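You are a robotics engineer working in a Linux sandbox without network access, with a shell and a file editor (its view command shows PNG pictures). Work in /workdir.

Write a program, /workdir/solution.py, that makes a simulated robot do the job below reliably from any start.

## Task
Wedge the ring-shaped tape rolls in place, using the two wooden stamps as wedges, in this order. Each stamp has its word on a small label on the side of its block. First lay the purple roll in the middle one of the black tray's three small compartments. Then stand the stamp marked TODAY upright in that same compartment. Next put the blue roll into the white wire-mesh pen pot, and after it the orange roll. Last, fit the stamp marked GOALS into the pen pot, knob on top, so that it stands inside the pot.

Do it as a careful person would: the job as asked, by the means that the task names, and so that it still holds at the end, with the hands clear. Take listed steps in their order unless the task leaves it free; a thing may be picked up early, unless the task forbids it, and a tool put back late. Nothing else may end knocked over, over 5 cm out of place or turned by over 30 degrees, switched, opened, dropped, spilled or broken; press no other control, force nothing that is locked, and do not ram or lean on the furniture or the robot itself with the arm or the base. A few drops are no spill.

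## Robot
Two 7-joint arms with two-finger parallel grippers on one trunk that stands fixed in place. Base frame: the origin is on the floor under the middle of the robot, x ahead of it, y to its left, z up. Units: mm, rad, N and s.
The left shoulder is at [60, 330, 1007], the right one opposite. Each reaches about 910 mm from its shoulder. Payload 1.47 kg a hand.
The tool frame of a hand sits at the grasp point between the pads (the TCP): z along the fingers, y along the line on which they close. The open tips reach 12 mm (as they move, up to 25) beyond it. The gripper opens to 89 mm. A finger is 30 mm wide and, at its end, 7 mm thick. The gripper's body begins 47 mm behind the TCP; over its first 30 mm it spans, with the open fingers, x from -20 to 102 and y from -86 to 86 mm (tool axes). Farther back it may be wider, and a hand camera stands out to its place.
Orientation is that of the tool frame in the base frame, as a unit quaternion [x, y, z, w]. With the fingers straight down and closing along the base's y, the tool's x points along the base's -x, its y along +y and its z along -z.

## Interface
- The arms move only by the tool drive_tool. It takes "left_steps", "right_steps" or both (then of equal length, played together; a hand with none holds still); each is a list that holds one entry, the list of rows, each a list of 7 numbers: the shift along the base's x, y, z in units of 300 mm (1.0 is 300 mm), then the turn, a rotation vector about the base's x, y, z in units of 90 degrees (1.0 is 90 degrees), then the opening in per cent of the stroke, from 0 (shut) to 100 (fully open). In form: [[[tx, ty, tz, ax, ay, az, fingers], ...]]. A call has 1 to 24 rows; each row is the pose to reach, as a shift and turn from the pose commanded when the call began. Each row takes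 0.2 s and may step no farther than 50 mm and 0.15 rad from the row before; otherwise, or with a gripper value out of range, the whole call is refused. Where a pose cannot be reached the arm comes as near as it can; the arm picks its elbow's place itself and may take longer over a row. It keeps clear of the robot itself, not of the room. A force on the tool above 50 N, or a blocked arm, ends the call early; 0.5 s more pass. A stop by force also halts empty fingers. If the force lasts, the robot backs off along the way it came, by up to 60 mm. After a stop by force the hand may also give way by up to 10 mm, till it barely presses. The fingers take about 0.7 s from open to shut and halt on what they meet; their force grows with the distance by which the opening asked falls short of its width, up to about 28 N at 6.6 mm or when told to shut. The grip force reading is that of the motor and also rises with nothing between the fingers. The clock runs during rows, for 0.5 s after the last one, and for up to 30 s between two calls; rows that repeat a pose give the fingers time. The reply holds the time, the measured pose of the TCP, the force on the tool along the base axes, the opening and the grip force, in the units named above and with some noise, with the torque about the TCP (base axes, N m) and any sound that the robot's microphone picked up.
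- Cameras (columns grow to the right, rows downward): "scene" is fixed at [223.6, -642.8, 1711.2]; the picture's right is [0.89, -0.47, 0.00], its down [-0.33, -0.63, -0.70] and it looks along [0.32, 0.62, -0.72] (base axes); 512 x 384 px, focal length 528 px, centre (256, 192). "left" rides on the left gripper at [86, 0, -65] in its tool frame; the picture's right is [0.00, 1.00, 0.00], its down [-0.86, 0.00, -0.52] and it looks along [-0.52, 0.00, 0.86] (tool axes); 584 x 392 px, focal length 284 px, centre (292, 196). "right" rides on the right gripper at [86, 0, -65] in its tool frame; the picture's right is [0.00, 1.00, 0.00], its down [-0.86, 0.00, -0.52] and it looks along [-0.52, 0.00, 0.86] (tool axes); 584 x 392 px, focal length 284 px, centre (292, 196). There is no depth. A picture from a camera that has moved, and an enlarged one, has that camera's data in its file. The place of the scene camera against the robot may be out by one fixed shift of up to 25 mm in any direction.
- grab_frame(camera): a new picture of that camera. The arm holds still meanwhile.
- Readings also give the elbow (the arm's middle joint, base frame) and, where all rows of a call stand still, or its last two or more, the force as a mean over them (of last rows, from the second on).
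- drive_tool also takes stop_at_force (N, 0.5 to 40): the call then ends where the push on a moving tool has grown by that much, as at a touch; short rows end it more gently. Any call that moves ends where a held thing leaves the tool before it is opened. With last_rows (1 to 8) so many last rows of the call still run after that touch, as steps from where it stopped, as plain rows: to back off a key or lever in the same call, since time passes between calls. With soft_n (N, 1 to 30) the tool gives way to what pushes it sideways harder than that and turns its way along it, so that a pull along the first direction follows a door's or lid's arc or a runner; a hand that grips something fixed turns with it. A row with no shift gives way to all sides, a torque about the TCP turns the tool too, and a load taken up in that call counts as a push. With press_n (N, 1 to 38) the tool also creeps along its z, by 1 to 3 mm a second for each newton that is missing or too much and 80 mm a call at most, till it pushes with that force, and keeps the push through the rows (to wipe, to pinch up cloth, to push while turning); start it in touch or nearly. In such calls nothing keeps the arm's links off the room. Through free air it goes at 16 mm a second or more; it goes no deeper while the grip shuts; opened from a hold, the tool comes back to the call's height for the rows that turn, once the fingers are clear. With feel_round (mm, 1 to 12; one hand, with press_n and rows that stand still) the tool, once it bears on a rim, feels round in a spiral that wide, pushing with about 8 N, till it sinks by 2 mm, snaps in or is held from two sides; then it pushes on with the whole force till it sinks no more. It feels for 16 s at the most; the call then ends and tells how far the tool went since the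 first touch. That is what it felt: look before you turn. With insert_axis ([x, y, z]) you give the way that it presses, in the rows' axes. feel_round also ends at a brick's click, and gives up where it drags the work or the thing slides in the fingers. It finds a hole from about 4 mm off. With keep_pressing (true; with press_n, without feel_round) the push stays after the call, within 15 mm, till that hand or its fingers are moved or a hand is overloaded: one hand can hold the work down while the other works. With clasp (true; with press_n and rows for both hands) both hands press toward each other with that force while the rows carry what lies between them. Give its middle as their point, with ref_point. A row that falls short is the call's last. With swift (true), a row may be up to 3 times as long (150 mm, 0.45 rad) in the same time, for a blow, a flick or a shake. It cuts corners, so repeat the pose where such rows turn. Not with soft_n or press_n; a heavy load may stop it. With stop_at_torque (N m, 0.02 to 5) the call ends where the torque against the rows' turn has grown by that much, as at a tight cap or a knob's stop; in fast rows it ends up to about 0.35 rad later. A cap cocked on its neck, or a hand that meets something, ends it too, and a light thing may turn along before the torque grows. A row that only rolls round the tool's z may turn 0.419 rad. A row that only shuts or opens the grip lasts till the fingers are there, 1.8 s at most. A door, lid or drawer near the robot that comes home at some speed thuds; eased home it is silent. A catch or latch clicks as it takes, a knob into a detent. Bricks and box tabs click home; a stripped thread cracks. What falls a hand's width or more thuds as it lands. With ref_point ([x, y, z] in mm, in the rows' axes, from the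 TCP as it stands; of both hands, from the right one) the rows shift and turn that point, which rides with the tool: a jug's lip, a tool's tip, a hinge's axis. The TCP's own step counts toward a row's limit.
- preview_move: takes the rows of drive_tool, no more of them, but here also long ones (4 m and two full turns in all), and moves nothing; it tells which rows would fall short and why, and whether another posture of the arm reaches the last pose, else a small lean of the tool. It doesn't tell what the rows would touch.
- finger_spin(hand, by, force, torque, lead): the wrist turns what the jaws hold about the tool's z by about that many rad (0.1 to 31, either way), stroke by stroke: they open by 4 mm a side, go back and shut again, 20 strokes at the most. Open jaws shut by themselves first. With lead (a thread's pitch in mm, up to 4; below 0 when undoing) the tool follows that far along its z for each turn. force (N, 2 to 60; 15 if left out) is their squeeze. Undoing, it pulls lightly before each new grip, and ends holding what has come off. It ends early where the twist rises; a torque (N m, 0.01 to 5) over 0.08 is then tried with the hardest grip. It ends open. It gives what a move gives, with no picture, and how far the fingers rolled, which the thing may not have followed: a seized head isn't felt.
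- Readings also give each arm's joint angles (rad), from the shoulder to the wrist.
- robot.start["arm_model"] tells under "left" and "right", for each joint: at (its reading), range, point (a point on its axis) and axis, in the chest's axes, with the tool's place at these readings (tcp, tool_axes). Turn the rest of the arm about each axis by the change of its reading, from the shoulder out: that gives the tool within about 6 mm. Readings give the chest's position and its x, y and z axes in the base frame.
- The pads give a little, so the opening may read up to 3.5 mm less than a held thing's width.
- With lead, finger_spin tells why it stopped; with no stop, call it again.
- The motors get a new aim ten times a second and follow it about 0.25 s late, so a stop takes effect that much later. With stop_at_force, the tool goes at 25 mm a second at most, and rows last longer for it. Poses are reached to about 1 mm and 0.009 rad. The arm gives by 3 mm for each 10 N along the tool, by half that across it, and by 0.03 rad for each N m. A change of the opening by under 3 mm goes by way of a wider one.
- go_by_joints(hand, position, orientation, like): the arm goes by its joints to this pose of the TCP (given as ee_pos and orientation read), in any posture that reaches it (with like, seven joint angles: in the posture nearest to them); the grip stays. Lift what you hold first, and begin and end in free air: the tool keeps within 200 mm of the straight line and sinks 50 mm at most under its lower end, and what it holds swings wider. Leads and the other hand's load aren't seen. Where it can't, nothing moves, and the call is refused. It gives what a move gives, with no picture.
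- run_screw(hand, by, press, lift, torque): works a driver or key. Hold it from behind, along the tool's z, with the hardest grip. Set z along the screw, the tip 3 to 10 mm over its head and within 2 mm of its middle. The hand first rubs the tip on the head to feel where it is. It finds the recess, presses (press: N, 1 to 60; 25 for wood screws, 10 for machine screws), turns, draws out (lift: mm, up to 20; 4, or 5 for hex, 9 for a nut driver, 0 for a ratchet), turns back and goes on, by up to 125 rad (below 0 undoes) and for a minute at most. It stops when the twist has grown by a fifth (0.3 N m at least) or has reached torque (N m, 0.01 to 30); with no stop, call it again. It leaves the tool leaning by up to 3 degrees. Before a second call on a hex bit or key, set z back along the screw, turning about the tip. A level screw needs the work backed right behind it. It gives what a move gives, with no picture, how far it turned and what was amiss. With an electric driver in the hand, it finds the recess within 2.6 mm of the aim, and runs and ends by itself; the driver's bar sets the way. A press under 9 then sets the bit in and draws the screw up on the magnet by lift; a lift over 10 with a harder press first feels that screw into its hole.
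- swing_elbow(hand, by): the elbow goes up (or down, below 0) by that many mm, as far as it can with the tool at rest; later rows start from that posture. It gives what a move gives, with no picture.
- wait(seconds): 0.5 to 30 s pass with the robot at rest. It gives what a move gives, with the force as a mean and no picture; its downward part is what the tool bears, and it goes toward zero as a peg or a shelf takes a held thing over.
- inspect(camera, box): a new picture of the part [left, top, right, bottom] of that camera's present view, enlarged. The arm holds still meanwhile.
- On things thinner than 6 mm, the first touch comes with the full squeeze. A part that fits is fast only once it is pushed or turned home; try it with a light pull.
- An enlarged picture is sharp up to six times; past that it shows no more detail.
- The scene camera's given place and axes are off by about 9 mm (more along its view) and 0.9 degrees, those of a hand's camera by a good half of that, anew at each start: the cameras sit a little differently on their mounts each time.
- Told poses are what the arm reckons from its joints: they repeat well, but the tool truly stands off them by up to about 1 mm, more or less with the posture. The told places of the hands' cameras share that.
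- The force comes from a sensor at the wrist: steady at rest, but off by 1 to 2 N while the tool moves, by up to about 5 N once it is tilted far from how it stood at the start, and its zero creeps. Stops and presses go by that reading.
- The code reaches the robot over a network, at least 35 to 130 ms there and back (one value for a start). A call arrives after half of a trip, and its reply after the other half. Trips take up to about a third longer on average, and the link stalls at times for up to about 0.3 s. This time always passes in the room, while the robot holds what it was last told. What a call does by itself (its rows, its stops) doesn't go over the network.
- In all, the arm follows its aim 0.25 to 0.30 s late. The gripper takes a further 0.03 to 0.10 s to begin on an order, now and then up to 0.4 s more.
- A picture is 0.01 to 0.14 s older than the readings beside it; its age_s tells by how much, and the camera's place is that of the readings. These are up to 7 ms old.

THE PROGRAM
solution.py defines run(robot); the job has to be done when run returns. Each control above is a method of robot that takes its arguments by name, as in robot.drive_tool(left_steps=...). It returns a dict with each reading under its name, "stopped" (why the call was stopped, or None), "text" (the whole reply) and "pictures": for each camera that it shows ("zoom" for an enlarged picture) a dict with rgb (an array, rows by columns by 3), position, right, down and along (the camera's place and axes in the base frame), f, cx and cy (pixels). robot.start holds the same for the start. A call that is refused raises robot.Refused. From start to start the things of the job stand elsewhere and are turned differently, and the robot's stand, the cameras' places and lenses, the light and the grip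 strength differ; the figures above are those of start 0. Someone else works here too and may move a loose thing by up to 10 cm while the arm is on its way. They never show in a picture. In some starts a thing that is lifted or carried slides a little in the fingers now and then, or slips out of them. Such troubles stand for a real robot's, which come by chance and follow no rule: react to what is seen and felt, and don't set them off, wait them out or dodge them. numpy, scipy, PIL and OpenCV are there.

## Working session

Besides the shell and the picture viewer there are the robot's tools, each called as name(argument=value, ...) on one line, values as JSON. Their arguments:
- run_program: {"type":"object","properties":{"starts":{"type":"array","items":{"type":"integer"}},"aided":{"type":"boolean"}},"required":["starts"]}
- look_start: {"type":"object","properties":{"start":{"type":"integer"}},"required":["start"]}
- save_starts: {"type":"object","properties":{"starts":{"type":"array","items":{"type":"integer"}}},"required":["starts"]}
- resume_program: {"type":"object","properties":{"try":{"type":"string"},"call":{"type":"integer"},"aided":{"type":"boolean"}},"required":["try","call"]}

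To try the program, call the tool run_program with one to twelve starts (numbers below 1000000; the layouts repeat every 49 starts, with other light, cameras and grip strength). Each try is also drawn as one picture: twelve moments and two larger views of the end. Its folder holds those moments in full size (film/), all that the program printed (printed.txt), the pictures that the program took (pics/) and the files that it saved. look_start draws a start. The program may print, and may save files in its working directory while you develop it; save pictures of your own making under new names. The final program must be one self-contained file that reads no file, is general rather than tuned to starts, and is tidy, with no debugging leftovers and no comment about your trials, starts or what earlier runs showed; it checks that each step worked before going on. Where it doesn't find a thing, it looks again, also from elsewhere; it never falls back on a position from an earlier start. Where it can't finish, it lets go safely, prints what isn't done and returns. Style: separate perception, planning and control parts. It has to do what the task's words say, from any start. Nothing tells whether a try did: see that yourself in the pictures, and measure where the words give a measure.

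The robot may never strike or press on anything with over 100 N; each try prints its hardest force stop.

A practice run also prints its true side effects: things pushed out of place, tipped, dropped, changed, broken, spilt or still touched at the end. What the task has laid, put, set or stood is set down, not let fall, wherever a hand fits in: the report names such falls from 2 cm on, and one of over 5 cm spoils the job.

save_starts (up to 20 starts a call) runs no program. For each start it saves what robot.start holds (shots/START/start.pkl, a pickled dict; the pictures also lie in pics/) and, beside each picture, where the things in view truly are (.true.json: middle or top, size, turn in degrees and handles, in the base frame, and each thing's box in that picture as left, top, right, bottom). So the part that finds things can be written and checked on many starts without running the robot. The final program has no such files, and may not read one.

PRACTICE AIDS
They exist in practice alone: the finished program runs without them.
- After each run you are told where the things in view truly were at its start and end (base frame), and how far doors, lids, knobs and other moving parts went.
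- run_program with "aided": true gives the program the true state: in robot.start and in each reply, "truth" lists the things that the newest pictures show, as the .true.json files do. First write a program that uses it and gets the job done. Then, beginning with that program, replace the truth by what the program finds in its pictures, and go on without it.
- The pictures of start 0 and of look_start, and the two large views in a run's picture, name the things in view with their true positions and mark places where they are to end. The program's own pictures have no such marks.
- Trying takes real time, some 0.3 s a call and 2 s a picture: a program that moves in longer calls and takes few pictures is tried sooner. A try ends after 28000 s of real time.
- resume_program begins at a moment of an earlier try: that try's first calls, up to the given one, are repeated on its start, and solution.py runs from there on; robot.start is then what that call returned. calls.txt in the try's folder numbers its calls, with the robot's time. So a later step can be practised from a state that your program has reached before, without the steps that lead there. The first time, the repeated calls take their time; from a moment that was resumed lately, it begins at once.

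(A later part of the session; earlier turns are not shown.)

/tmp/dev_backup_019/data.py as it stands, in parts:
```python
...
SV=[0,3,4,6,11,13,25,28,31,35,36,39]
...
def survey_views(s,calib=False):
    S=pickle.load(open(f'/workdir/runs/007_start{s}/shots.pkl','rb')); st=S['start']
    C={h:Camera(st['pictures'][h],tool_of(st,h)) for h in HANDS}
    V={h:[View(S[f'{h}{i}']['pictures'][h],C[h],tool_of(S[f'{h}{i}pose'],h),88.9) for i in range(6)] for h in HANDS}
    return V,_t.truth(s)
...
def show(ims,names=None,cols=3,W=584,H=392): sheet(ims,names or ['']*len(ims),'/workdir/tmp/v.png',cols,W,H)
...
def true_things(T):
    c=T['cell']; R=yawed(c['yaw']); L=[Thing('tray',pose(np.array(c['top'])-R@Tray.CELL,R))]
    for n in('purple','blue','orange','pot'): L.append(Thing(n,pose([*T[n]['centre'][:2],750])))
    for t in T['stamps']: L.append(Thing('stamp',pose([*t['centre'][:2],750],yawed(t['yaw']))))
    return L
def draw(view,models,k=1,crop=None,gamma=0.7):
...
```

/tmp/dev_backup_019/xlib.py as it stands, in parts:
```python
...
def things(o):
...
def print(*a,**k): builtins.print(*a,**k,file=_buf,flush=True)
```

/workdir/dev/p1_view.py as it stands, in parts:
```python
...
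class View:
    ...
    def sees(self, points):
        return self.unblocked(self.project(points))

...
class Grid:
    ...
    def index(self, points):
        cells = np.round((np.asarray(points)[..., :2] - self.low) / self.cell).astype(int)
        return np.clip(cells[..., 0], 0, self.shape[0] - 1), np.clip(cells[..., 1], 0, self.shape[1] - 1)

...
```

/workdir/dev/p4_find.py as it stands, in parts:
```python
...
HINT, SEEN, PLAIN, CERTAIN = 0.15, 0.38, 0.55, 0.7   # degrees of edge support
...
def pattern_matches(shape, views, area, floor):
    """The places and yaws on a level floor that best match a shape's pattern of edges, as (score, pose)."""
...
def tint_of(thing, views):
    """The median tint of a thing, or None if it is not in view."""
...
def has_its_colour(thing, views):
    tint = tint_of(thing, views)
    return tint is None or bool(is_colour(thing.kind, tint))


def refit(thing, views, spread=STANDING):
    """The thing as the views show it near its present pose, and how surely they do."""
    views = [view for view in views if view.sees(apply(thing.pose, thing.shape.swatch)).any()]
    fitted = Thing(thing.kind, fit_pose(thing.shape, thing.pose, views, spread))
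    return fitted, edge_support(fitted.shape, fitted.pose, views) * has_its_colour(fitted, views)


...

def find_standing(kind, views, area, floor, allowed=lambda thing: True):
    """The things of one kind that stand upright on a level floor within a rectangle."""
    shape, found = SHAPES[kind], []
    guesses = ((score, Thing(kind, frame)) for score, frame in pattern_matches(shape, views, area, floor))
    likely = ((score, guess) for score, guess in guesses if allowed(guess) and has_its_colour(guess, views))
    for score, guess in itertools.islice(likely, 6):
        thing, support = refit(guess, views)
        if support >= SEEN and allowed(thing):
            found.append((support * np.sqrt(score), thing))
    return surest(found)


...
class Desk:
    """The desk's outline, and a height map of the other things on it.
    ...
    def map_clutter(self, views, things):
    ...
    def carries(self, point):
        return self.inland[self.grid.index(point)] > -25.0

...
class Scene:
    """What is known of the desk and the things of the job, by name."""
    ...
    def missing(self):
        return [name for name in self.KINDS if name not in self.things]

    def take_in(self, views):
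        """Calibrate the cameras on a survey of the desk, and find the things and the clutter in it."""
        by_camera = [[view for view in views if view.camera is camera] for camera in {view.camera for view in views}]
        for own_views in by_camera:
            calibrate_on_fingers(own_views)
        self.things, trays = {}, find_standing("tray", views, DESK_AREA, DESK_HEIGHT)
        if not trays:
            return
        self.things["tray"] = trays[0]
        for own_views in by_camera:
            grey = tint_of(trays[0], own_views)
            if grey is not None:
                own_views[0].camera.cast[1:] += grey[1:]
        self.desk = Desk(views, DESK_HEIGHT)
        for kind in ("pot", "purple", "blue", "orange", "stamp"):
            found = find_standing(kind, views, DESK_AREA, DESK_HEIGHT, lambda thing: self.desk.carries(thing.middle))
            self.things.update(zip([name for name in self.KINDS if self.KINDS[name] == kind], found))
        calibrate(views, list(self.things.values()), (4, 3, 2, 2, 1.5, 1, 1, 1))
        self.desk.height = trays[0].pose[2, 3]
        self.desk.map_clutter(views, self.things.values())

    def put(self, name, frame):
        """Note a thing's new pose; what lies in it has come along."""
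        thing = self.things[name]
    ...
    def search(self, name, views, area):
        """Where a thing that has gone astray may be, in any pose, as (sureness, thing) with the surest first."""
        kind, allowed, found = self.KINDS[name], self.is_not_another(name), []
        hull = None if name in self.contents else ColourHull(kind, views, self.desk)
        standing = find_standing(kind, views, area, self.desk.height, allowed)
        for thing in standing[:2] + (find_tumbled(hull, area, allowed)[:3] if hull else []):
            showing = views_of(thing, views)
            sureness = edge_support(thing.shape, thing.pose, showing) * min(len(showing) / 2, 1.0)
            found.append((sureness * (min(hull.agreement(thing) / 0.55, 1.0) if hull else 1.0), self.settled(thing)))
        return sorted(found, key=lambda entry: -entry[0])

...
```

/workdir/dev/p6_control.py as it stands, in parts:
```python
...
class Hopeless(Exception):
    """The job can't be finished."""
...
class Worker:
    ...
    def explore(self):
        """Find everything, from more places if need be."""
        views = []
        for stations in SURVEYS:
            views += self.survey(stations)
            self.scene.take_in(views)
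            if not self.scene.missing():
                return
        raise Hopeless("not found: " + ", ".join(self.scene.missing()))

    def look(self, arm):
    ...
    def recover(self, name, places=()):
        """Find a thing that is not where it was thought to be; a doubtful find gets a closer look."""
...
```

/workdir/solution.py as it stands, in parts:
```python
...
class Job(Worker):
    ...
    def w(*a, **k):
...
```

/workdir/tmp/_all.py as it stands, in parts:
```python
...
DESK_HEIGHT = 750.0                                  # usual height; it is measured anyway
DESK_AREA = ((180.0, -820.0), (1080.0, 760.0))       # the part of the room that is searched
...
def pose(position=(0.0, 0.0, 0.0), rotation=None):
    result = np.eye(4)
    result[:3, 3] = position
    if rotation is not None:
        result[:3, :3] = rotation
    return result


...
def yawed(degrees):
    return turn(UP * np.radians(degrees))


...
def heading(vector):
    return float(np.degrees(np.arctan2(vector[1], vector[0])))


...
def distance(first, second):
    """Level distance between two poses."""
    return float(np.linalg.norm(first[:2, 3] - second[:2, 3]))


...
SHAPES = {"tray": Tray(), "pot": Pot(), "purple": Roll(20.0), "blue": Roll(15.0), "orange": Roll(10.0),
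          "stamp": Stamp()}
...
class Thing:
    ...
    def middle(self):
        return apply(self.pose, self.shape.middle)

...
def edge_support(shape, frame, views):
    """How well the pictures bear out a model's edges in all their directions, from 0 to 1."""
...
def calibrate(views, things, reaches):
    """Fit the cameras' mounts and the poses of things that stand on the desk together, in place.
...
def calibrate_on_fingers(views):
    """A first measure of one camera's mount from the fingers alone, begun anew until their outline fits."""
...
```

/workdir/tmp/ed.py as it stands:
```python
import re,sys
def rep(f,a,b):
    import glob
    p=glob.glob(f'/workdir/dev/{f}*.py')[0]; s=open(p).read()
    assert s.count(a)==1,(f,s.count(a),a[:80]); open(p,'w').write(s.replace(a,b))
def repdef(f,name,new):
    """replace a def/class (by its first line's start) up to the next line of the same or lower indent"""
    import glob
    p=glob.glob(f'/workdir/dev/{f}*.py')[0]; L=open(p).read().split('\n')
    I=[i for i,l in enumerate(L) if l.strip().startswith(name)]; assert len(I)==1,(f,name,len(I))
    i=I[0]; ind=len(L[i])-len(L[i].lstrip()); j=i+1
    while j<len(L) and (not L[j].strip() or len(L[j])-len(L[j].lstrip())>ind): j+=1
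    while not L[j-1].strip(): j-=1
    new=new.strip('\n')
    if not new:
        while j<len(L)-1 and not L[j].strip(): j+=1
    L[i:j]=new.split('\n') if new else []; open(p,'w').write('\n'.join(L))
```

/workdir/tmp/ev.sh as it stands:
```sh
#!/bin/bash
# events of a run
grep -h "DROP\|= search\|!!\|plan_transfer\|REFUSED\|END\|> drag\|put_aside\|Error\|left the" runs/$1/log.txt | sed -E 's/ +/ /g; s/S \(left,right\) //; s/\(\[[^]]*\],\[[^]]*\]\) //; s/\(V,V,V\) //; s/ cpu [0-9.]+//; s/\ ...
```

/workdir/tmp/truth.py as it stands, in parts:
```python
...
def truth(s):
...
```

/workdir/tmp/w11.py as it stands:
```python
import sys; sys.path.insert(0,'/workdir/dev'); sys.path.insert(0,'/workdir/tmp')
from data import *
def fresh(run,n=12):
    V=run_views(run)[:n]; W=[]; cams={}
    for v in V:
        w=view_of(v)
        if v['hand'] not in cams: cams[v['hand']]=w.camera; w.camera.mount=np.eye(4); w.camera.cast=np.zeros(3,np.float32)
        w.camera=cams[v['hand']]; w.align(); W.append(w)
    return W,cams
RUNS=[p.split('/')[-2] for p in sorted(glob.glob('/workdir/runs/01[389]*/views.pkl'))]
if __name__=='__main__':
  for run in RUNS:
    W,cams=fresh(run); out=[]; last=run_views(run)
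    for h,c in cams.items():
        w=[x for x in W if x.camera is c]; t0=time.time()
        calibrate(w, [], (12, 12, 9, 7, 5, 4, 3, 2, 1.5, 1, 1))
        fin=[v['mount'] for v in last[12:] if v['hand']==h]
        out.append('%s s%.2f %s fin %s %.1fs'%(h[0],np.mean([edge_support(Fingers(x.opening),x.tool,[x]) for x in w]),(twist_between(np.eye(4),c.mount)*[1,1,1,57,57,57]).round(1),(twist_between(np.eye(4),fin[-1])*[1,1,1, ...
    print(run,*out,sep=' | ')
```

run_program(starts=[12,18,23,24,26,27], aided=true)

```text
start 12: the program ran to its end; ended at 546 s after 259 calls; force stops 0; side effects: none; picture: runs/020_start12/film.png
truly, at the start (base frame, mm): washi tape roll middle [657.0, -286.0, 760.0], turned 2.0 degrees; tray top [726.0, 40.0, 754.0], turned 160.0 degrees; rubber stamp middle [417.0, -139.0, 789.0], turned -138.0 degrees; washi tape roll middle [476.0, 253.0, 757.0], turned -165.0 degrees; pen pot middle [512.0, 426.0, 799.0], turned -44.0 degrees; washi tape roll middle [387.0, 357.0, 755.0], turned 42.0 degrees; rubber stamp middle [390.0, -590.0, 789.0], turned 169.0 degrees; pen pot top [512.0, 426.0, 754.0], turned -44.0 degrees
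truly, at the end (base frame, mm): washi tape roll middle [705.0, 49.0, 764.0], turned 18.0 degrees; tray top [726.0, 40.0, 754.0], turned 160.0 degrees; rubber stamp middle [739.0, 35.0, 793.0], turned -110.0 degrees; pen pot middle [512.0, 426.0, 799.0], turned -44.0 degrees; washi tape roll middle [512.0, 426.0, 774.0], turned 56.0 degrees; rubber stamp middle [512.0, 425.0, 818.0], turned 90.0 degrees
truly, parts that move: pink sticker book cover turns from 0 (shut) to 180 (open) degrees: -0 at the start, -0 to -0 on the way, -0 at the end; yellow notebook cover turns from 0 (shut) to 180 (open) degrees: 0 at the start, 0 to 0 on the way, 0 at the end; key ring turns from 0 (shut) to 120 (open) degrees: -3.5 at the start, -3.5 to -3.5 on the way, -3.5 at the end; zip pull turns from 0 (shut) to 25 (open) degrees: -5.5 at the start, -5.5 to -5.5 on the way, -5.5 at the end; lobster clasp turns from 0 (shut) to 110 (open) degrees: -1.4 at the start, -1.4 to -1.4 on the way, -1.4 at the end; white memo book cover turns from 0 (shut) to 180 (open) degrees: -0 at the start, -0 to -0 on the way, -0 at the end; black sticker album cover turns from 0 (shut) to 180 (open) degrees: -0 at the start, -0 to -0 on the way, -0 at the end; grey notebook cover turns from 0 (shut) to 180 (open) degrees: -0 at the start, -0 to -0 on the way, -0 at the end

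start 18: the program ran to its end; ended at 556 s after 206 calls; force stops 0; side effects: stamp tipped; stamp was dropped, not set down; rubber stamp was let fall 9 cm into its place; picture: runs/020_start18/film.png
truly, at the start (base frame, mm): washi tape roll middle [557.0, -247.0, 760.0], turned 141.0 degrees; tray top [507.0, -30.0, 754.0], turned -90.0 degrees; rubber stamp middle [397.0, -249.0, 789.0], turned 62.0 degrees; washi tape roll middle [525.0, 309.0, 757.0], turned -178.0 degrees; pen pot middle [623.0, 257.0, 799.0], turned -82.0 degrees; washi tape roll middle [401.0, 342.0, 755.0], turned -42.0 degrees; rubber stamp middle [419.0, -431.0, 789.0], turned -117.0 degrees; pen pot top [623.0, 257.0, 754.0], turned -82.0 degrees; drawer tray middle [580.0, -30.0, 767.0], turned -90.0 degrees
truly, at the end (base frame, mm): washi tape roll middle [517.0, -45.0, 764.0], turned -133.0 degrees; tray top [508.0, -31.0, 754.0], turned -90.0 degrees; rubber stamp middle [444.0, -70.0, 780.0], turned -124.0 degrees; washi tape roll middle [525.0, 309.0, 757.0], turned -178.0 degrees; pen pot middle [623.0, 257.0, 799.0], turned -82.0 degrees; washi tape roll middle [401.0, 342.0, 755.0], turned -42.0 degrees; rubber stamp middle [419.0, -431.0, 789.0], turned -117.0 degrees
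truly, parts that move: pink sticker book cover turns from 0 (shut) to 180 (open) degrees: -0 at the start, -0 to -0 on the way, -0 at the end; key ring turns from 0 (shut) to 120 (open) degrees: -3.5 at the start, -3.5 to -3.5 on the way, -3.5 at the end; zip pull turns from 0 (shut) to 25 (open) degrees: -5.5 at the start, -5.5 to -5.5 on the way, -5.5 at the end; lobster clasp turns from 0 (shut) to 110 (open) degrees: -1.4 at the start, -1.4 to -1.4 on the way, -1.4 at the end; grey notebook cover turns from 0 (shut) to 180 (open) degrees: -0 at the start, -0 to -0 on the way, -0 at the end; white memo book cover turns from 0 (shut) to 180 (open) degrees: -0 at the start, -0 to -0 on the way, -0 at the end; black sticker album cover turns from 0 (shut) to 180 (open) degrees: -0 at the start, -0 to -0 on the way, -0 at the end; yellow notebook cover turns from 0 (shut) to 180 (open) degrees: 0 at the start, 0 to 0 on the way, 0 at the end
Stopped: the TODAY thing was not in its place
Not done: stand the TODAY stamp in that compartment
Not done: put the blue roll into the pen pot
Not done: put the orange roll into the pen pot
Not done: fit the GOALS stamp into the pen pot

start 23: the program ran to its end; ended at 780 s after 367 calls; force stops 0; side effects: none; picture: runs/020_start23/film.png
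truly, at the start (base frame, mm): washi tape roll middle [697.0, -244.0, 760.0], turned 63.0 degrees; tray top [669.0, 33.0, 754.0], turned -159.0 degrees; rubber stamp middle [449.0, -441.0, 789.0], turned 20.0 degrees; washi tape roll middle [661.0, 310.0, 757.0], turned 78.0 degrees; pen pot middle [576.0, 375.0, 799.0], turned 169.0 degrees; washi tape roll middle [510.0, 474.0, 755.0], turned -85.0 degrees; rubber stamp middle [432.0, -514.0, 789.0], turned -86.0 degrees; pen pot top [576.0, 375.0, 754.0], turned 169.0 degrees
truly, at the end (base frame, mm): washi tape roll middle [646.0, 23.0, 764.0], turned -151.0 degrees; tray top [668.0, 32.0, 754.0], turned -159.0 degrees; rubber stamp middle [679.0, 37.0, 793.0], turned 111.0 degrees; washi tape roll middle [576.0, 360.0, 761.0], turned 101.0 degrees; pen pot middle [576.0, 375.0, 799.0], turned 169.0 degrees; washi tape roll middle [576.0, 365.0, 774.0], turned -102.0 degrees; rubber stamp middle [576.0, 374.0, 818.0], turned -75.0 degrees; pen pot top [576.0, 375.0, 754.0], turned 169.0 degrees
truly, parts that move: pink sticker book cover turns from 0 (shut) to 180 (open) degrees: -0 at the start, -0 to -0 on the way, -0 at the end; key ring turns from 0 (shut) to 120 (open) degrees: -3.5 at the start, -3.5 to -3.5 on the way, -3.5 at the end; zip pull turns from 0 (shut) to 25 (open) degrees: -5.5 at the start, -5.5 to -5.5 on the way, -5.5 at the end; white memo book cover turns from 0 (shut) to 180 (open) degrees: -0 at the start, -0 to -0 on the way, -0 at the end; yellow notebook cover turns from 0 (shut) to 180 (open) degrees: 0 at the start, 0 to 0 on the way, 0 at the end; grey notebook cover turns from 0 (shut) to 180 (open) degrees: -0 at the start, -0 to -0 on the way, -0 at the end; chain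 link turns from 0 (shut) to 110 (open) degrees: 0.3 at the start, 0.3 to 0.3 on the way, 0.3 at the end; jump ring turns from 0 (shut) to 110 (open) degrees: 2.7 at the start, 2.7 to 2.7 on the way, 2.7 at the end

start 24: the program ran to its end; ended at 374 s after 191 calls; force stops 0; side effects: washi purple was dropped, not set down; washi tape roll was let fall 6 cm into its place; picture: runs/020_start24/film.png
truly, at the start (base frame, mm): washi tape roll middle [551.0, -296.0, 760.0], turned 7.0 degrees; tray top [670.0, -36.0, 754.0], turned 95.0 degrees; rubber stamp middle [730.0, -363.0, 789.0], turned 154.0 degrees; washi tape roll middle [440.0, 199.0, 757.0], turned 144.0 degrees; pen pot middle [721.0, 194.0, 799.0], turned -82.0 degrees; washi tape roll middle [570.0, 351.0, 755.0], turned 136.0 degrees; rubber stamp middle [537.0, -580.0, 789.0], turned -48.0 degrees; pen pot top [721.0, 194.0, 754.0], turned -82.0 degrees; drawer tray middle [597.0, -42.0, 767.0], turned 95.0 degrees
truly, at the end (base frame, mm): washi tape roll middle [662.0, -60.0, 764.0], turned -27.0 degrees; tray top [670.0, -36.0, 754.0], turned 95.0 degrees; rubber stamp middle [668.0, -23.0, 793.0], turned -176.0 degrees; pen pot middle [723.0, 187.0, 799.0], turned -75.0 degrees; washi tape roll middle [720.0, 176.0, 774.0], turned 178.0 degrees; rubber stamp middle [724.0, 186.0, 818.0], turned 62.0 degrees; pen pot top [723.0, 187.0, 754.0], turned -75.0 degrees
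truly, parts that move: pink sticker book cover turns from 0 (shut) to 180 (open) degrees: -0 at the start, -0 to -0 on the way, -0 at the end; zip pull turns from 0 (shut) to 25 (open) degrees: -5.5 at the start, -5.5 to -5.5 on the way, -5.5 at the end; key ring turns from 0 (shut) to 120 (open) degrees: -3.5 at the start, -3.5 to -3.5 on the way, -3.5 at the end; white memo book cover turns from 0 (shut) to 180 (open) degrees: -0 at the start, -0 to -0 on the way, -0 at the end; yellow notebook cover turns from 0 (shut) to 180 (open) degrees: 0 at the start, 0 to 0 on the way, 0 at the end; grey notebook cover turns from 0 (shut) to 180 (open) degrees: -0 at the start, -0 to -0 on the way, -0 at the end

start 26: the program ran to its end; ended at 1510 s after 650 calls; force stops 0; side effects: none; picture: runs/020_start26/film.png
truly, at the start (base frame, mm): washi tape roll middle [586.0, -293.0, 760.0], turned -103.0 degrees; tray top [572.0, -43.0, 754.0], turned -96.0 degrees; rubber stamp middle [656.0, -508.0, 789.0], turned -105.0 degrees; washi tape roll middle [433.0, 171.0, 757.0], turned -91.0 degrees; pen pot middle [652.0, 221.0, 799.0], turned 36.0 degrees; washi tape roll middle [494.0, 471.0, 755.0], turned -133.0 degrees; rubber stamp middle [463.0, -429.0, 789.0], turned -42.0 degrees; pen pot top [652.0, 221.0, 754.0], turned 36.0 degrees
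truly, at the end (base frame, mm): washi tape roll middle [569.0, -68.0, 764.0], turned -17.0 degrees; tray top [572.0, -44.0, 754.0], turned -96.0 degrees; rubber stamp middle [571.0, -31.0, 793.0], turned -8.0 degrees; washi tape roll middle [665.0, 227.0, 761.0], turned -102.0 degrees; pen pot middle [652.0, 221.0, 799.0], turned 36.0 degrees; washi tape roll middle [494.0, 471.0, 755.0], turned -133.0 degrees; rubber stamp middle [463.0, -429.0, 789.0], turned -42.0 degrees
truly, parts that move: yellow notebook cover turns from 0 (shut) to 180 (open) degrees: 0 at the start, 0 to 0 on the way, 0 at the end; pink sticker book cover turns from 0 (shut) to 180 (open) degrees: -0 at the start, -0 to -0 on the way, -0 at the end; zip pull turns from 0 (shut) to 25 (open) degrees: -5.5 at the start, -5.5 to -5.3 on the way, -5.3 at the end; grey notebook cover turns from 0 (shut) to 180 (open) degrees: -0 at the start, -0 to -0 on the way, -0 at the end; key ring turns from 0 (shut) to 120 (open) degrees: -3.5 at the start, -3.5 to -3.2 on the way, -3.2 at the end; black sticker album cover turns from 0 (shut) to 180 (open) degrees: -0 at the start, -0 to -0 on the way, -0 at the end; white memo book cover turns from 0 (shut) to 180 (open) degrees: -0 at the start, -0 to -0 on the way, -0 at the end; swivel eye turns from 0 (shut) to 175 (open) degrees: 3 at the start, 3 to 3 on the way, 3 at the end
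Stopped: the blue thing or its place is out of reach
Not done: put the blue roll into the pen pot
Not done: put the orange roll into the pen pot
Not done: fit the GOALS stamp into the pen pot

start 27: the program ran to its end; ended at 80 s after 46 calls; force stops 0; side effects: none; picture: runs/020_start27/film.png
truly, at the start (base frame, mm): washi tape roll middle [646.0, -347.0, 760.0], turned 1.0 degrees; tray top [808.0, -77.0, 754.0], turned 81.0 degrees; rubber stamp middle [517.0, -253.0, 789.0], turned -86.0 degrees; washi tape roll middle [563.0, 216.0, 757.0], turned 179.0 degrees; pen pot middle [503.0, 81.0, 799.0], turned -21.0 degrees; washi tape roll middle [554.0, 438.0, 755.0], turned -144.0 degrees; rubber stamp middle [443.0, -270.0, 789.0], turned -131.0 degrees; pen pot top [503.0, 81.0, 754.0], turned -21.0 degrees
truly, at the end (base frame, mm): washi tape roll middle [646.0, -347.0, 760.0], turned 1.0 degrees; tray top [808.0, -77.0, 754.0], turned 81.0 degrees; rubber stamp middle [517.0, -253.0, 789.0], turned -86.0 degrees; washi tape roll middle [563.0, 216.0, 757.0], turned 179.0 degrees; pen pot middle [503.0, 81.0, 799.0], turned -21.0 degrees; washi tape roll middle [554.0, 438.0, 755.0], turned -144.0 degrees; rubber stamp middle [443.0, -270.0, 789.0], turned -131.0 degrees; pen pot top [503.0, 81.0, 754.0], turned -21.0 degrees
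truly, parts that move: pink sticker book cover turns from 0 (shut) to 180 (open) degrees: -0 at the start, -0 to -0 on the way, -0 at the end; zip pull turns from 0 (shut) to 25 (open) degrees: -5.5 at the start, -5.5 to -5.5 on the way, -5.5 at the end; grey notebook cover turns from 0 (shut) to 180 (open) degrees: -0 at the start, -0 to -0 on the way, -0 at the end; key ring turns from 0 (shut) to 120 (open) degrees: -3.5 at the start, -3.5 to -3.5 on the way, -3.5 at the end; black sticker album cover turns from 0 (shut) to 180 (open) degrees: -0 at the start, -0 to -0 on the way, -0 at the end; white memo book cover turns from 0 (shut) to 180 (open) degrees: -0 at the start, -0 to -0 on the way, -0 at the end; yellow notebook cover turns from 0 (shut) to 180 (open) degrees: 0 at the start, 0 to 0 on the way, 0 at the end
Stopped: not found: GOALS
Not done: lay the purple roll in the tray's middle small compartment
Not done: stand the TODAY stamp in that compartment
Not done: put the blue roll into the pen pot
Not done: put the orange roll into the pen pot
Not done: fit the GOALS stamp into the pen pot
```

```bash
cd /workdir && grep -A9 "take_in" runs/020_start27/log.txt | grep -v "go_by\|VIEW" | cut -c1-150; cat > tmp/w15.py <<'EOF'
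import sys; sys.path.insert(0,'/workdir/dev'); sys.path.insert(0,'/workdir/tmp')
from data import *
from w11 import fresh
run=sys.argv[1]; W,cams=fresh(run,int(sys.argv[2]))
S=Scene(); S.take_in(W); print(S.missing())
kind=sys.argv[3]; M=pattern_matches(SHAPES[kind],W,DESK_AREA,750.); n=0
for i,(sc,fr) in enumerate(M):
    g=Thing(kind,fr); near=np.linalg.norm(fr[:2,3]-np.array(sys.argv[4:6],float))<25
    ok=S.desk.carries(g.middle) and has_its_colour(g,W)
    if (ok and n<10) or near:
        n+=ok; t,s=refit(g,W); print(i,'NEAR' if near else '',round(float(sc),2),fr[:2,3],round(heading(fr[:,0])),ok,tint_of(g,W),t.pose[:2,3],round(heading(t.pose[:,0])),round(s,2),S.desk.inland[S.desk.grid.index(g.middle)])
th=Thing(kind,pose((*map(float,sys.argv[4:6]),750),yawed(float(sys.argv[6])))); print('true',refit(th,W)[1],tint_of(th,W))
V=[w for w in W if w.sees(th.middle[None])[0]]
show([draw(w,[(th.shape,th.pose)],2,(th.middle,300,260)) for w in V[:12]],None,6,300,260)
EOF
python3 tmp/w15.py 020_start27 12 stamp 443 -270 -131
```

```text
  45.5 c28    = take_in (V,V,V,..12) -> None 
            tray [737.2 -67.3 750.0 y80.9 t0.0]
            pot [503.0 79.5 750.0 y0.0 t0.0]
            purple [647.3 -348.4 750.0 y0.0 t0.0]
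            blue [564.0 215.4 750.0 y0.0 t0.0]
            orange [554.7 437.3 750.0 y0.0 t0.0]
            TODAY [444.6 -270.1 750.0 y48.8 t0.0] cpu 12.2
--
  79.5 c46    = take_in (V,V,V,..20) -> None 
            tray [737.0 -67.9 749.8 y80.9 t0.0]
            pot [503.1 79.6 749.8 y-0.0 t0.0]
            purple [647.0 -348.8 749.8 y0.0 t0.0]
            blue [564.0 215.4 749.8 y0.0 t0.0]
            orange [555.0 437.6 749.8 y0.0 t0.0]
            TODAY [444.6 -269.5 749.8 y48.6 t0.0] cpu 16.2
  79.5 c46    !! Hopeless not found: GOALS
  79.5 c46  > finish 
  79.5 c46  END ["lay the purple roll in the tray's middle small compartment", 'stand the TODAY stamp in that compartment', 'put the blue roll into th
['GOALS']
1  0.54 [ 518. -254.] 90 True [5.06 0.27 0.42] [ 517.85 -254.05] 95 0.55 130.0
3 NEAR 0.53 [ 444. -272.] 53 True [5.1  0.25 0.39] [ 444.59 -270.18] 49 0.65 55.0
12  0.4 [ 398. -754.] 90 True [4.95 0.14 0.22] [ 396.63 -755.15] 90 0.21 10.0
13  0.39 [400. 268.] 90 True [4.82 0.14 0.2 ] [399.43 268.67] 90 0.12 10.0
18  0.39 [400. 242.] 90 True [4.9  0.14 0.2 ] [399.12 241.54] 88 0.14 10.0
19  0.38 [ 398. -670.] 90 True [5.08 0.14 0.22] [ 397.23 -667.76] 91 0.29 10.0
25  0.36 [ 384. -652.] 0 True [5.09 0.13 0.19] [ 381.26 -651.38] 0 0.28 -10.0
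79  0.3 [400. 202.] 90 True [4.94 0.14 0.21] [398.86 201.12] 88 0.1 10.0
81  0.3 [400. 176.] 90 True [4.96 0.15 0.21] [398.58 172.38] 89 0.14 10.0
90  0.29 [ 802. -232.] 15 True [4.22 0.14 0.2 ] [ 801.5  -232.26] 21 0.12 285.0
true 0.6493573862955585 [5.09 0.24 0.39]
```

View /workdir/tmp/v.png

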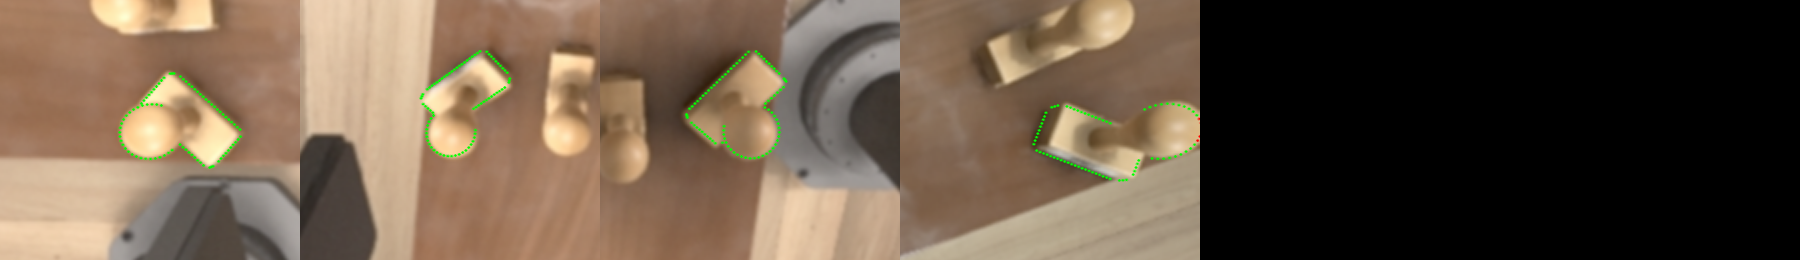

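```bash
cd /workdir && cat > tmp/w16.py <<'EOF'
import sys; sys.path.insert(0,'/workdir/dev'); sys.path.insert(0,'/workdir/tmp')
import data
from data import *
from w11 import fresh
runs={}
for p in sorted(glob.glob('/workdir/runs/0[12]*/views.pkl')):
    r=p.split('/')[-2]
    if int(r[:3])>=13 and 'explore' in open(p[:-9]+'log.txt').readline(): runs[int(r.split('start')[1])]=r
items=[(s,runs.get(s)) for s in sorted(set(runs)|set(SV))]
orig=data.find_standing
def spy(kind,views,area,floor,allowed=lambda t:True):
    shape=SHAPES[kind]; out=[]
    g=((sc,Thing(kind,fr)) for sc,fr in pattern_matches(shape,views,area,floor))
    for k,(sc,gu) in enumerate(itertools.islice(((sc,gu) for sc,gu in g if allowed(gu) and has_its_colour(gu,views)),6)):
        t,s=refit(gu,views); out.append((s,k,t))
    LOG.append((kind,out)); return orig(kind,views,area,floor,allowed)
data.find_standing=spy
for s,run in items[int(sys.argv[1])::2]:
    if run: W,_=fresh(run)
    else: V,T=survey_views(s); W=V['left']+V['right']
    LOG=[]; S=Scene(); S.take_in(W); L=true_things(truth(s)); txt=[]
    for kind,out in LOG:
        ok=lambda t: min(distance(t.pose,u.pose) for u in L if u.kind==kind)<8
        txt.append(kind[:3]+' '+','.join('%.0f%s'%(100*a,'#%d'%k if k>1 else '') for a,k,t in out if ok(t))+'/%.0f'%(100*max([a for a,k,t in out if not ok(t)]+[0])))
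    e=max(min(distance(t.pose,u.pose) for u in L if u.kind==t.kind) for t in S.things.values())
    print(s,S.missing(),*txt,'err %.1f'%e,sep=' | ',flush=True)
EOF
(OMP_NUM_THREADS=1 python3 tmp/w16.py 0 > tmp/o0.txt &  OMP_NUM_THREADS=1 python3 tmp/w16.py 1 > tmp/o1.txt; wait); cat tmp/o0.txt tmp/o1.txt | sort -n
```

```text
0 | [] | tra 66/34 | pot 65/24 | pur 66/0 | blu 73/21 | ora 71/26 | sta 69,64/22 | err 1.1
2 | [] | tra 57/30 | pot 59/20 | pur 57/17 | blu 65/23 | ora 68/28 | sta 68,67/35 | err 1.7
3 | [] | tra 64/34 | pot 60/25 | pur 62/0 | blu 62/18 | ora 60/21 | sta 68,58/72 | err 1.0
4 | [] | tra 58/34 | pot 56/22 | pur 55/0 | blu 59/22 | ora 68/31 | sta 55,58/27 | err 0.8
5 | [] | tra 52/32 | pot 57/26 | pur 51/0 | blu 73/21 | ora 77/32 | sta 60,50/30 | err 1.3
6 | [] | tra 57/30 | pot 56/24 | pur 60/0 | blu 67/17 | ora 56/34 | sta 47,68/31 | err 1.2
7 | [] | tra 59/34 | pot 60/22 | pur 63/15 | blu 72/21 | ora 81/38 | sta 57,55/30 | err 1.3
8 | [] | tra 53/28 | pot 60/18 | pur 54/0 | blu 61/18 | ora 63/27 | sta 60,59/32 | err 1.3
10 | [] | tra 60/30 | pot 52/25 | pur 60/0 | blu 64/22 | ora 68/28 | sta 58,70/29 | err 1.0
11 | [] | tra 68/36 | pot 55/23 | pur 67/0 | blu 76/25 | ora 72/25 | sta 65,65/24 | err 2.4
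12 | [] | tra 55/31 | pot 50/22 | pur 68/0 | blu 67/20 | ora 60/36 | sta 54,59/34 | err 0.9
13 | [] | tra 65/34 | pot 48/20 | pur 73/0 | blu 62/24 | ora 51/35 | sta 78,70/32 | err 1.7
14 | [] | tra 54/31 | pot 56/20 | pur 51/0 | blu 57/19 | ora 60/23 | sta 54,63/36 | err 1.4
15 | [] | tra 67/35 | pot 60/19 | pur 71/0 | blu 63/23 | ora 69/44 | sta 64,62/30 | err 1.1
16 | [] | tra 66/33 | pot 64/19 | pur 59/0 | blu 74/23 | ora 70/22 | sta 53,63/29 | err 1.4
17 | [] | tra 56/31 | pot 57/22 | pur 64/14 | blu 61/21 | ora 65/24 | sta 59,51/27 | err 1.9
18 | [] | tra 65/32 | pot 47/20 | pur 71/0 | blu 51/24 | ora 52/25 | sta 68,60/25 | err 1.2
19 | [] | tra 48/27 | pot 49/20 | pur 49/0 | blu 54/21 | ora 55/24 | sta 55,58/28 | err 0.9
21 | [] | tra 58/33 | pot 57/21 | pur 63/0 | blu 62/25 | ora 60/23 | sta 61,67/31 | err 1.2
22 | [] | tra 65/33 | pot 77/22 | pur 60/0 | blu 75/19 | ora 78/24 | sta 54,48/29 | err 0.5
23 | [] | tra 52/28 | pot 51/18 | pur 54/0 | blu 58/21 | ora 60/22 | sta 61,49/41 | err 1.5
24 | [] | tra 56/32 | pot 61/21 | pur 71/0 | blu 67/0 | ora 68/25 | sta 64,59/27 | err 0.6
25 | [] | tra 68/37 | pot 64/19 | pur 69/0 | blu 79/24 | ora 70/24 | sta 69,68/33 | err 1.5
26 | [] | tra 54/29 | pot 64/20 | pur 66/0 | blu 67/22 | ora 75/24 | sta 49,60/27 | err 1.2
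27 | ['GOALS'] | tra 42/21 | pot 47/23 | pur 47/0 | blu 46/16 | ora 64/20 | sta 55,35/28 | err 2.6
28 | [] | tra 73/42 | pot 72/39 | pur 77/16 | blu 85/24 | ora 80/32 | sta 67,77#2/21 | err 0.8
31 | [] | tra 71/38 | pot 48/21 | pur 71/0 | blu 71/18 | ora 64/24 | sta 77,70/22 | err 1.4
35 | [] | tra 69/35 | pot 65/27 | pur 76/0 | blu 69/21 | ora 67/20 | sta 68,69/33 | err 1.0
36 | [] | tra 65/33 | pot 52/16 | pur 66/0 | blu 69/17 | ora 67/26 | sta 62,60/30 | err 1.2
39 | [] | tra 68/31 | pot 57/42 | pur 66/15 | blu 81/20 | ora 70/42 | sta 73,64/49 | err 1.5
```

```bash
cd /workdir/tmp && cat > e45.py <<'EOF'
from ed import *
repdef('p4','def take_in','''
    def take_in(self, views):
        """Calibrate the cameras on a survey of the desk, and find the things and the clutter in it."""
        by_camera = [[view for view in views if view.camera is camera] for camera in {view.camera for view in views}]
        for own_views in by_camera:
            calibrate_on_fingers(own_views)
        self.things = {}
        for tray in find_standing("tray", views, DESK_AREA, DESK_HEIGHT, least=HINT)[:1]:
            calibrate(views, [tray], (6, 4, 3, 2, 2, 1.5, 1, 1))
            if edge_support(tray.shape, tray.pose, views) < SEEN:
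                return
            for own_views in by_camera:
                grey = tint_of(tray, own_views)
                if grey is not None:
                    own_views[0].camera.cast[1:] += grey[1:]
            self.things["tray"], self.desk = tray, Desk(views, tray.pose[2, 3])
            for kind in ("pot", "purple", "blue", "orange", "stamp"):
                found = find_standing(kind, views, DESK_AREA, self.desk.height, lambda thing: self.desk.carries(thing.middle))
                self.things.update(zip([name for name in self.KINDS if self.KINDS[name] == kind], found))
            calibrate(views, list(self.things.values()), (4, 3, 2, 2, 1.5, 1, 1, 1))
            self.desk.height = tray.pose[2, 3]
            self.desk.map_clutter(views, self.things.values())
''')
rep('p4','def find_standing(kind, views, area, floor, allowed=lambda thing: True):','def find_standing(kind, views, area, floor, allowed=lambda thing: True, least=SEEN):')
rep('p4','        if support >= SEEN and allowed(thing):','        if support >= least and allowed(thing):')
rep('p4','standing = find_standing(kind, views, area, self.desk.height, allowed)','standing = find_standing(kind, views, area, self.desk.height, allowed, HINT)')
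rep('p6','''        raise Hopeless("not found: " + ", ".join(self.scene.missing()))
''','''        if "tray" in self.scene.missing():
            raise Hopeless("the tray was not found")
        for name in self.scene.missing():
            self.scene.things[name] = Thing(Scene.KINDS[name], self.scene.things["tray"].pose)
            self.recover(name)
''')
EOF
python3 e45.py; cd ..; sed -i 's/def spy(kind,views,area,floor,allowed=lambda t:True):/def spy(kind,views,area,floor,allowed=lambda t:True,least=SEEN):/; s/return orig(kind,views,area,floor,allowed)/return orig(kind,views,area,floor,allowed,least)/' tmp/w16.py
python3 - <<'EOF'
s=open('/workdir/tmp/w16.py').read()
s=s.replace("    e=max(","    txt+=['F %s %s'%(kind,t.pose[:2,3].round()) for kind,out in LOG for a,k,t in out if a>0.42 and min(distance(t.pose,u.pose) for u in L if u.kind==kind)>8]+['%.0f z%.1f'%(100*edge_support(SHAPES['tray'],S.things['tray'].pose,W),S.desk.height)]\n    e=max(")
open('/workdir/tmp/w16.py','w').write(s)
EOF
(OMP_NUM_THREADS=1 python3 tmp/w16.py 0 > tmp/o0.txt &  OMP_NUM_THREADS=1 python3 tmp/w16.py 1 > tmp/o1.txt; wait); cat tmp/o0.txt tmp/o1.txt | sort -n
```

```text
0 | [] | tra 66/34 | pot 63/18 | pur 77/0 | blu 81/20 | ora 78/24 | sta 77,70/22 | 80 z750.0 | err 1.1
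2 | [] | tra 57/30 | pot 67/20 | pur 57/17 | blu 70/23 | ora 75/27 | sta 74,71/35 | 73 z750.1 | err 1.7
3 | [] | tra 64/34 | pot 72/24 | pur 68/0 | blu 70/19 | ora 66/22 | sta 78,64/73 | F stamp [ 348. -614.] | F stamp [ 349. -664.] | 75 z749.8 | err 1.0
4 | [] | tra 58/34 | pot 66/23 | pur 72/0 | blu 69/22 | ora 75/27 | sta 67,75/26 | 75 z749.4 | err 0.8
5 | [] | tra 52/32 | pot 51/29 | pur 49/0 | blu 74/21 | ora 76/27 | sta 67,71/32 | 78 z748.9 | err 1.3
6 | [] | tra 57/30 | pot 62/21 | pur 81/0 | blu 74/0 | ora 62/39 | sta 66,78/28 | 78 z749.3 | err 1.2
7 | [] | tra 59/34 | pot 71/22 | pur 76/0 | blu 80/23 | ora 85/27 | sta 77,70/34 | 77 z749.9 | err 1.3
8 | [] | tra 53/28 | pot 66/17 | pur 71/0 | blu 77/20 | ora 71/23 | sta 71,71/29 | 74 z749.1 | err 1.3
10 | [] | tra 60/30 | pot 69/21 | pur 80/0 | blu 79/21 | ora 78/32 | sta 75,71/31 | 79 z749.4 | err 1.0
11 | [] | tra 68/36 | pot 54/23 | pur 76/0 | blu 71/25 | ora 74/23 | sta 74,68/17 | 78 z750.0 | err 2.3
12 | [] | tra 55/31 | pot 68/22 | pur 82/0 | blu 79/20 | ora 75/35 | sta 78,68/27 | 78 z749.4 | err 0.9
13 | [] | tra 65/34 | pot 63/18 | pur 83/0 | blu 73/24 | ora 64/35 | sta 83,82/25 | 79 z750.1 | err 1.7
14 | [] | tra 54/31 | pot 63/20 | pur 70/0 | blu 71/25 | ora 71/29 | sta 69,79/33 | 77 z749.7 | err 1.4
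15 | ['GOALS'] | tra 67/35 | pot 64/19 | pur 80/0 | blu 68/22 | ora 74/44 | sta 79,0/32 | F orange [1037. -646.] | 80 z750.1 | err 1.1
16 | [] | tra 66/33 | pot 74/19 | pur 76/0 | blu 86/24 | ora 82/21 | sta 71,73/38 | 78 z749.5 | err 1.4
17 | [] | tra 56/31 | pot 60/22 | pur 77/16 | blu 73/21 | ora 81/24 | sta 67,56/39 | 77 z749.4 | err 2.0
18 | [] | tra 65/32 | pot 63/21 | pur 78/0 | blu 75/26 | ora 69/24 | sta 79,74/22 | 75 z749.5 | err 1.2
19 | [] | tra 48/27 | pot 69/19 | pur 69/0 | blu 67/21 | ora 61/22 | sta 66,70/32 | 77 z749.6 | err 0.9
21 | [] | tra 58/33 | pot 65/19 | pur 70/14 | blu 70/21 | ora 73/24 | sta 66,68/27 | 75 z749.7 | err 1.2
22 | [] | tra 65/33 | pot 78/23 | pur 78/0 | blu 81/18 | ora 80/25 | sta 69,73/29 | 79 z749.6 | err 0.5
23 | [] | tra 52/28 | pot 66/18 | pur 74/0 | blu 72/22 | ora 70/23 | sta 70,51/40 | 80 z750.3 | err 1.5
24 | [] | tra 56/32 | pot 73/22 | pur 88/0 | blu 83/20 | ora 80/29 | sta 77,83/27 | 82 z750.1 | err 0.6
25 | [] | tra 68/37 | pot 70/18 | pur 86/0 | blu 83/23 | ora 72/25 | sta 79,79/32 | 84 z750.1 | err 1.5
26 | [] | tra 54/29 | pot 72/28 | pur 84/0 | blu 81/20 | ora 79/24 | sta 72,76/26 | 80 z749.3 | err 1.2
27 | [] | tra 42/21 | pot 54/23 | pur 64/0 | blu 52/19 | ora 58/29 | sta 73,62/29 | 70 z750.1 | err 3.2
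28 | [] | tra 73/42 | pot 73/39 | pur 76/15 | blu 89/24 | ora 79/30 | sta 67,75#2/22 | F tray [353. 170.] | 79 z750.2 | err 1.1
31 | [] | tra 71/38 | pot 55/21 | pur 76/0 | blu 73/18 | ora 62/26 | sta 81,77/28 | 79 z749.9 | err 1.4
35 | [] | tra 69/35 | pot 68/27 | pur 81/0 | blu 71/21 | ora 68/22 | sta 69,74/34 | 77 z750.7 | err 1.0
36 | [] | tra 65/33 | pot 70/17 | pur 74/0 | blu 73/17 | ora 76/25 | sta 68,72/34 | 77 z750.4 | err 1.2
39 | [] | tra 68/31 | pot 62/42 | pur 79/18 | blu 84/21 | ora 78/43 | sta 81,75/36 | F pot [995. 530.] | F orange [ 877. -540.] | 77 z749.8 | err 1.5
```

```bash
cd /workdir && tmp/ev.sh 020_start26 200 | head -40; echo; tmp/ev.sh 020_start18 200 | head -14
```

```text
 43.2 c28 = plan_transfer purple RollInCell -> T(4.1 right w42+15 [585.8 -293.6 779.1 y-30 l-0 r-0] RollInCell)
 103.3 c53 = plan_transfer TODAY StampInCell -> T(0.7 right w31+15 [655.0 -508.4 815.8 y-75 l-0 r0] StampInCell) 
 118.6 c60 DROP TODAY [677.8 -234.9 858.2 y116.3 t54.7]
 122.8 c63 !! Trouble test drop
 131.9 c69 = search TODAY -> ((0.37,stamp[461.2 -431.0 753.4 y140.4 t28.4])) ERR [ 8.6 13.4 -1.3] yaw 2.4
 145.0 c75 = search TODAY -> ((0.27,stamp[486.8 -432.7 806.2 y-11 l-40 r-10])) ERR [ 0.2 6.1 -12.3] yaw 39.0
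 159.9 c82 = search TODAY -> ((0.27,stamp[481.3 -435.1 807.6 y138 l37 r-10])) ERR [ -2.9 5.9 -11.9] yaw -8.1
 170.5 c88 = search TODAY -> ((0.30,stamp[451.5 -416.7 811.1 y-48 l33 r-1])) ERR [ 3.4 -3.2 -10.4] yaw -7.1
 190.3 c96 = search TODAY -> ((0.26,stamp[464.2 -449.0 811.1 y-106 l-25 r24])) ERR [ -7.8 -0.1 -10.2] yaw -75.2 
 201.6 c102 = search TODAY -> ((0.25,stamp[458.4 -404.0 806.4 y-109 l28 r-30])) ERR [ 5.6 1.8 -12.3] yaw -82.5
 245.0 c129 = search TODAY (V,V,V,..12) ((180.00,-820.00),(1080.00,760.00)) -> ((0.70,stamp[743.9 -256.0 765.1 y-158.2 t89.9])) ERR [ 0.4 -1.2 0.2] yaw -0.2
 264.3 c133 = search TODAY (V,V) -> ((0.74,stamp[743.1 -256.3 764.9 y-158.6 t89.5])) ERR [-0.6 -1.6 0.2] yaw -0.6
 264.3 c133 = plan_transfer TODAY StampInCell -> T(19.9 right w16+15 [721.9 -273.0 793.5 y-159 l-15 r-1] OnDesk)
 339.5 c153 = plan_transfer TODAY StampInCell -> T(9.0 right w31+15 [481.2 63.4 779.7 y90 l-17 r1] StampInCell) 
 371.3 c173 = plan_transfer blue RollInPot -> T(3.2 left w42+15 [433.4 170.9 777.6 y30 l0 r0] RollInPot)
 403.1 c184 DROP blue [662.3 224.5 894.6 y31.0 t23.7]
 407.4 c187 !! Trouble test drop
 417.0 c193 = search blue -> ((0.29,blue[635.2 224.6 762.6 y75.8 t53.2]),(0.25,blue[664.4 224.2 844.7 y-0.3 t46.7]),(0.22,blue[693.4 224.8 833.1 y12.8 t51.3]),..4) ERR [-35.8 -2. 6.1]
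 429.0 c199 = search blue -> ((0.38,blue[678.4 223.8 836.5 y22.8 t60.0]),(0.32,blue[615.0 203.5 876.6 y131.1 t21.9]),(0.26,blue[635.7 216.6 757.5 y155.9 t36.5]),..4) ERR [ 6.9 -3.7 79.2]
 442.3 c205 = search blue -> ((0.39,blue[665.5 227.6 752.6 y33.8 t1.7]),(0.30,blue[665.3 227.8 749.3 y-0.0 t0.0])) ERR [ 0.4 0.4 -0.9]
 455.3 c211 = search blue -> ((0.06,blue[430.1 269.8 764.5 y39.7 t47.2])) ERR [ -62.6 -206.5 14.6]
 501.5 c239 = search blue (V,V,V,..12) ((180.00,-820.00),(1080.00,760.00)) -> ((0.19,blue[666.0 229.0 749.3 y-0.0 t0.0]),(0.19,blue[732.9 -164.6 772.1 y172.4 t63.3]),(0.18,blue[635.5 211.4 753.0 y167.
 522.3 c246 = search blue -> ((0.26,blue[635.9 220.6 758.0 y-89.9 t36.2]),(0.23,blue[677.9 229.9 837.4 y116.1 t48.1]),(0.22,blue[633.0 208.8 854.6 y91.4 t55.2]),..4) ERR [-33.5 -6.5 3. ]
 550.0 c255 = search blue -> ((0.30,blue[734.1 -167.6 773.6 y89.1 t75.2])) ERR [ 172.3 -100.3 11.5]
 579.9 c275 = search blue (V,V,V,..8) ((180.00,-820.00),(1080.00,760.00)) -> ((0.46,blue[736.8 -159.9 770.1 y114.8 t79.5]),(0.30,blue[666.0 225.9 749.3 y0.0 t0.0]),(0.20,blue[636.7 228.2 769.1 y-97.4 
 595.5 c280 = search blue (V,V) -> ((0.46,blue[734.1 -175.4 773.4 y87.2 t73.6]),(0.44,blue[737.9 -144.6 767.7 y16.6 t73.2])) ERR [ 172.3 -107.7 11.6] 
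 623.1 c290 = search blue -> ((0.22,blue[632.8 221.4 753.1 y-157.8 t10.4]),(0.22,blue[687.0 221.3 824.7 y105.0 t58.5]),(0.20,blue[665.0 226.0 749.3 y-0.0 t0.0]),..4) ERR [-33.5 -5.5 -0.5]
 623.1 c290 = plan_transfer blue RollInPot -> T(21.9 right w42+15 [732.2 -173.2 817.1 y-3 l36 r3] OnDesk)
 671.5 c302 = search blue (V,V) -> ((0.46,blue[732.2 -177.5 773.1 y-92.7 t73.5])) ERR [ 170.4 -110.2 11.2]
 692.2 c310 = search blue -> ((0.28,blue[739.5 -131.0 766.3 y22.7 t76.9])) ERR [177.8 -63.7 4. ] 
 698.2 c314 = search blue (V,V) -> ((0.54,blue[775.2 -299.8 802.9 y-102.6 t81.3])) ERR [ 213.5 -232.9 40. ] 
 743.1 c342 = search blue (V,V,V,..12) ((180.00,-820.00),(1080.00,760.00)) -> ((0.23,blue[781.4 -292.5 769.6 y-112.9 t78.4]),(0.21,blue[732.3 -169.3 772.6 y84.1 t68.3]),(0.20,blue[665.8 229.2 749.3 y0
 760.2 c346 = search blue (V,V) -> ((0.35,blue[781.3 -297.1 767.0 y-0.9 t77.4])) ERR [ 219.6 -230.1 4.6]
 781.0 c354 = search blue -> ((0.32,blue[734.5 -173.9 766.9 y103.4 t74.8])) ERR [ 172.7 -106.6 4.9]
 813.2 c374 = search blue (V,V,V,..8) ((180.00,-820.00),(1080.00,760.00)) -> ((0.43,blue[738.0 -156.3 767.8 y152.5 t78.0]),(0.41,blue[737.1 -126.1 786.6 y82.3 t71.7]),(0.26,blue[666.3 227.2 749.3 y-0.
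 829.3 c379 = search blue (V,V) -> ((0.48,blue[734.5 -168.2 769.9 y-95.2 t73.6]),(0.43,blue[739.2 -134.1 766.4 y-103.8 t73.6])) ERR [ 172.7 -100.9 8.1] 
 852.1 c387 = search blue (V,V) -> ((0.42,blue[739.2 -125.7 769.8 y116.1 t75.6])) ERR [177.4 -58.5 7.6] 
 852.1 c387 !! Trouble the blue thing was not in its place
 852.1 c387 = plan_transfer blue RollInPot -> T(12.6 right w42+15 [755.2 -294.4 811.6 y170 l-47 r-12] RollInPot)
 899.1 c398 = search blue (V,V) -> ((0.37,blue[781.6 -292.9 766.7 y-74.0 t75.3])) ERR [ 219.7 -225.9 4.6]

 40.5 c28 = plan_transfer purple RollInCell -> T(4.1 right w42+15 [556.6 -247.6 779.3 y-30 l-0 r-0] RollInCell)
 95.5 c50 = plan_transfer TODAY StampInCell -> T(0.9 left w31+15 [396.4 -249.2 816.1 y2 l-0 r0] StampInCell) 
 121.8 c60 DROP TODAY [530.0 -41.7 836.2 y9.9 t28.2]
 126.0 c63 !! Trouble test drop
 133.3 c69 = search TODAY -> ((0.63,stamp[472.9 -73.1 805.6 y-147 l36 r35])) ERR [-0.1 -0.3 -0.3] yaw -0.5
 144.5 c75 = search TODAY -> ((0.71,stamp[472.3 -73.1 805.2 y-147 l36 r35])) ERR [-0.9 -0.5 -0.4] yaw -0.1
 144.5 c75 = plan_transfer TODAY StampInCell -> T(15.7 left w31+15 [425.6 -68.9 778.9 y-5 l5 r0] OnDesk)
 166.3 c83 = search TODAY -> ((0.71,stamp[472.4 -73.0 805.2 y33 l-36 r-35])) ERR [-0.9 -0.3 -0.5] yaw 0.1
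 166.3 c83 !! Trouble the TODAY thing was not in its place
 166.3 c83 = plan_transfer TODAY StampInCell -> T(15.7 left w31+15 [425.6 -68.7 778.9 y-5 l5 r0] OnDesk)
 187.7 c91 = search TODAY -> ((0.73,stamp[472.4 -72.7 805.2 y33 l-37 r-35])) ERR [-0.8 -0.3 -0.5] yaw -0.2
 187.7 c91 !! Trouble the TODAY thing was not in its place
 187.7 c91 = plan_transfer TODAY StampInCell -> T(15.7 left w31+15 [425.6 -68.8 778.8 y-5 l5 r0] OnDesk)
 211.5 c99 = search TODAY -> ((0.72,stamp[472.4 -72.7 805.5 y-147 l37 r34])) ERR [-0.7 -0.5 -0.4] yaw -0.4
```

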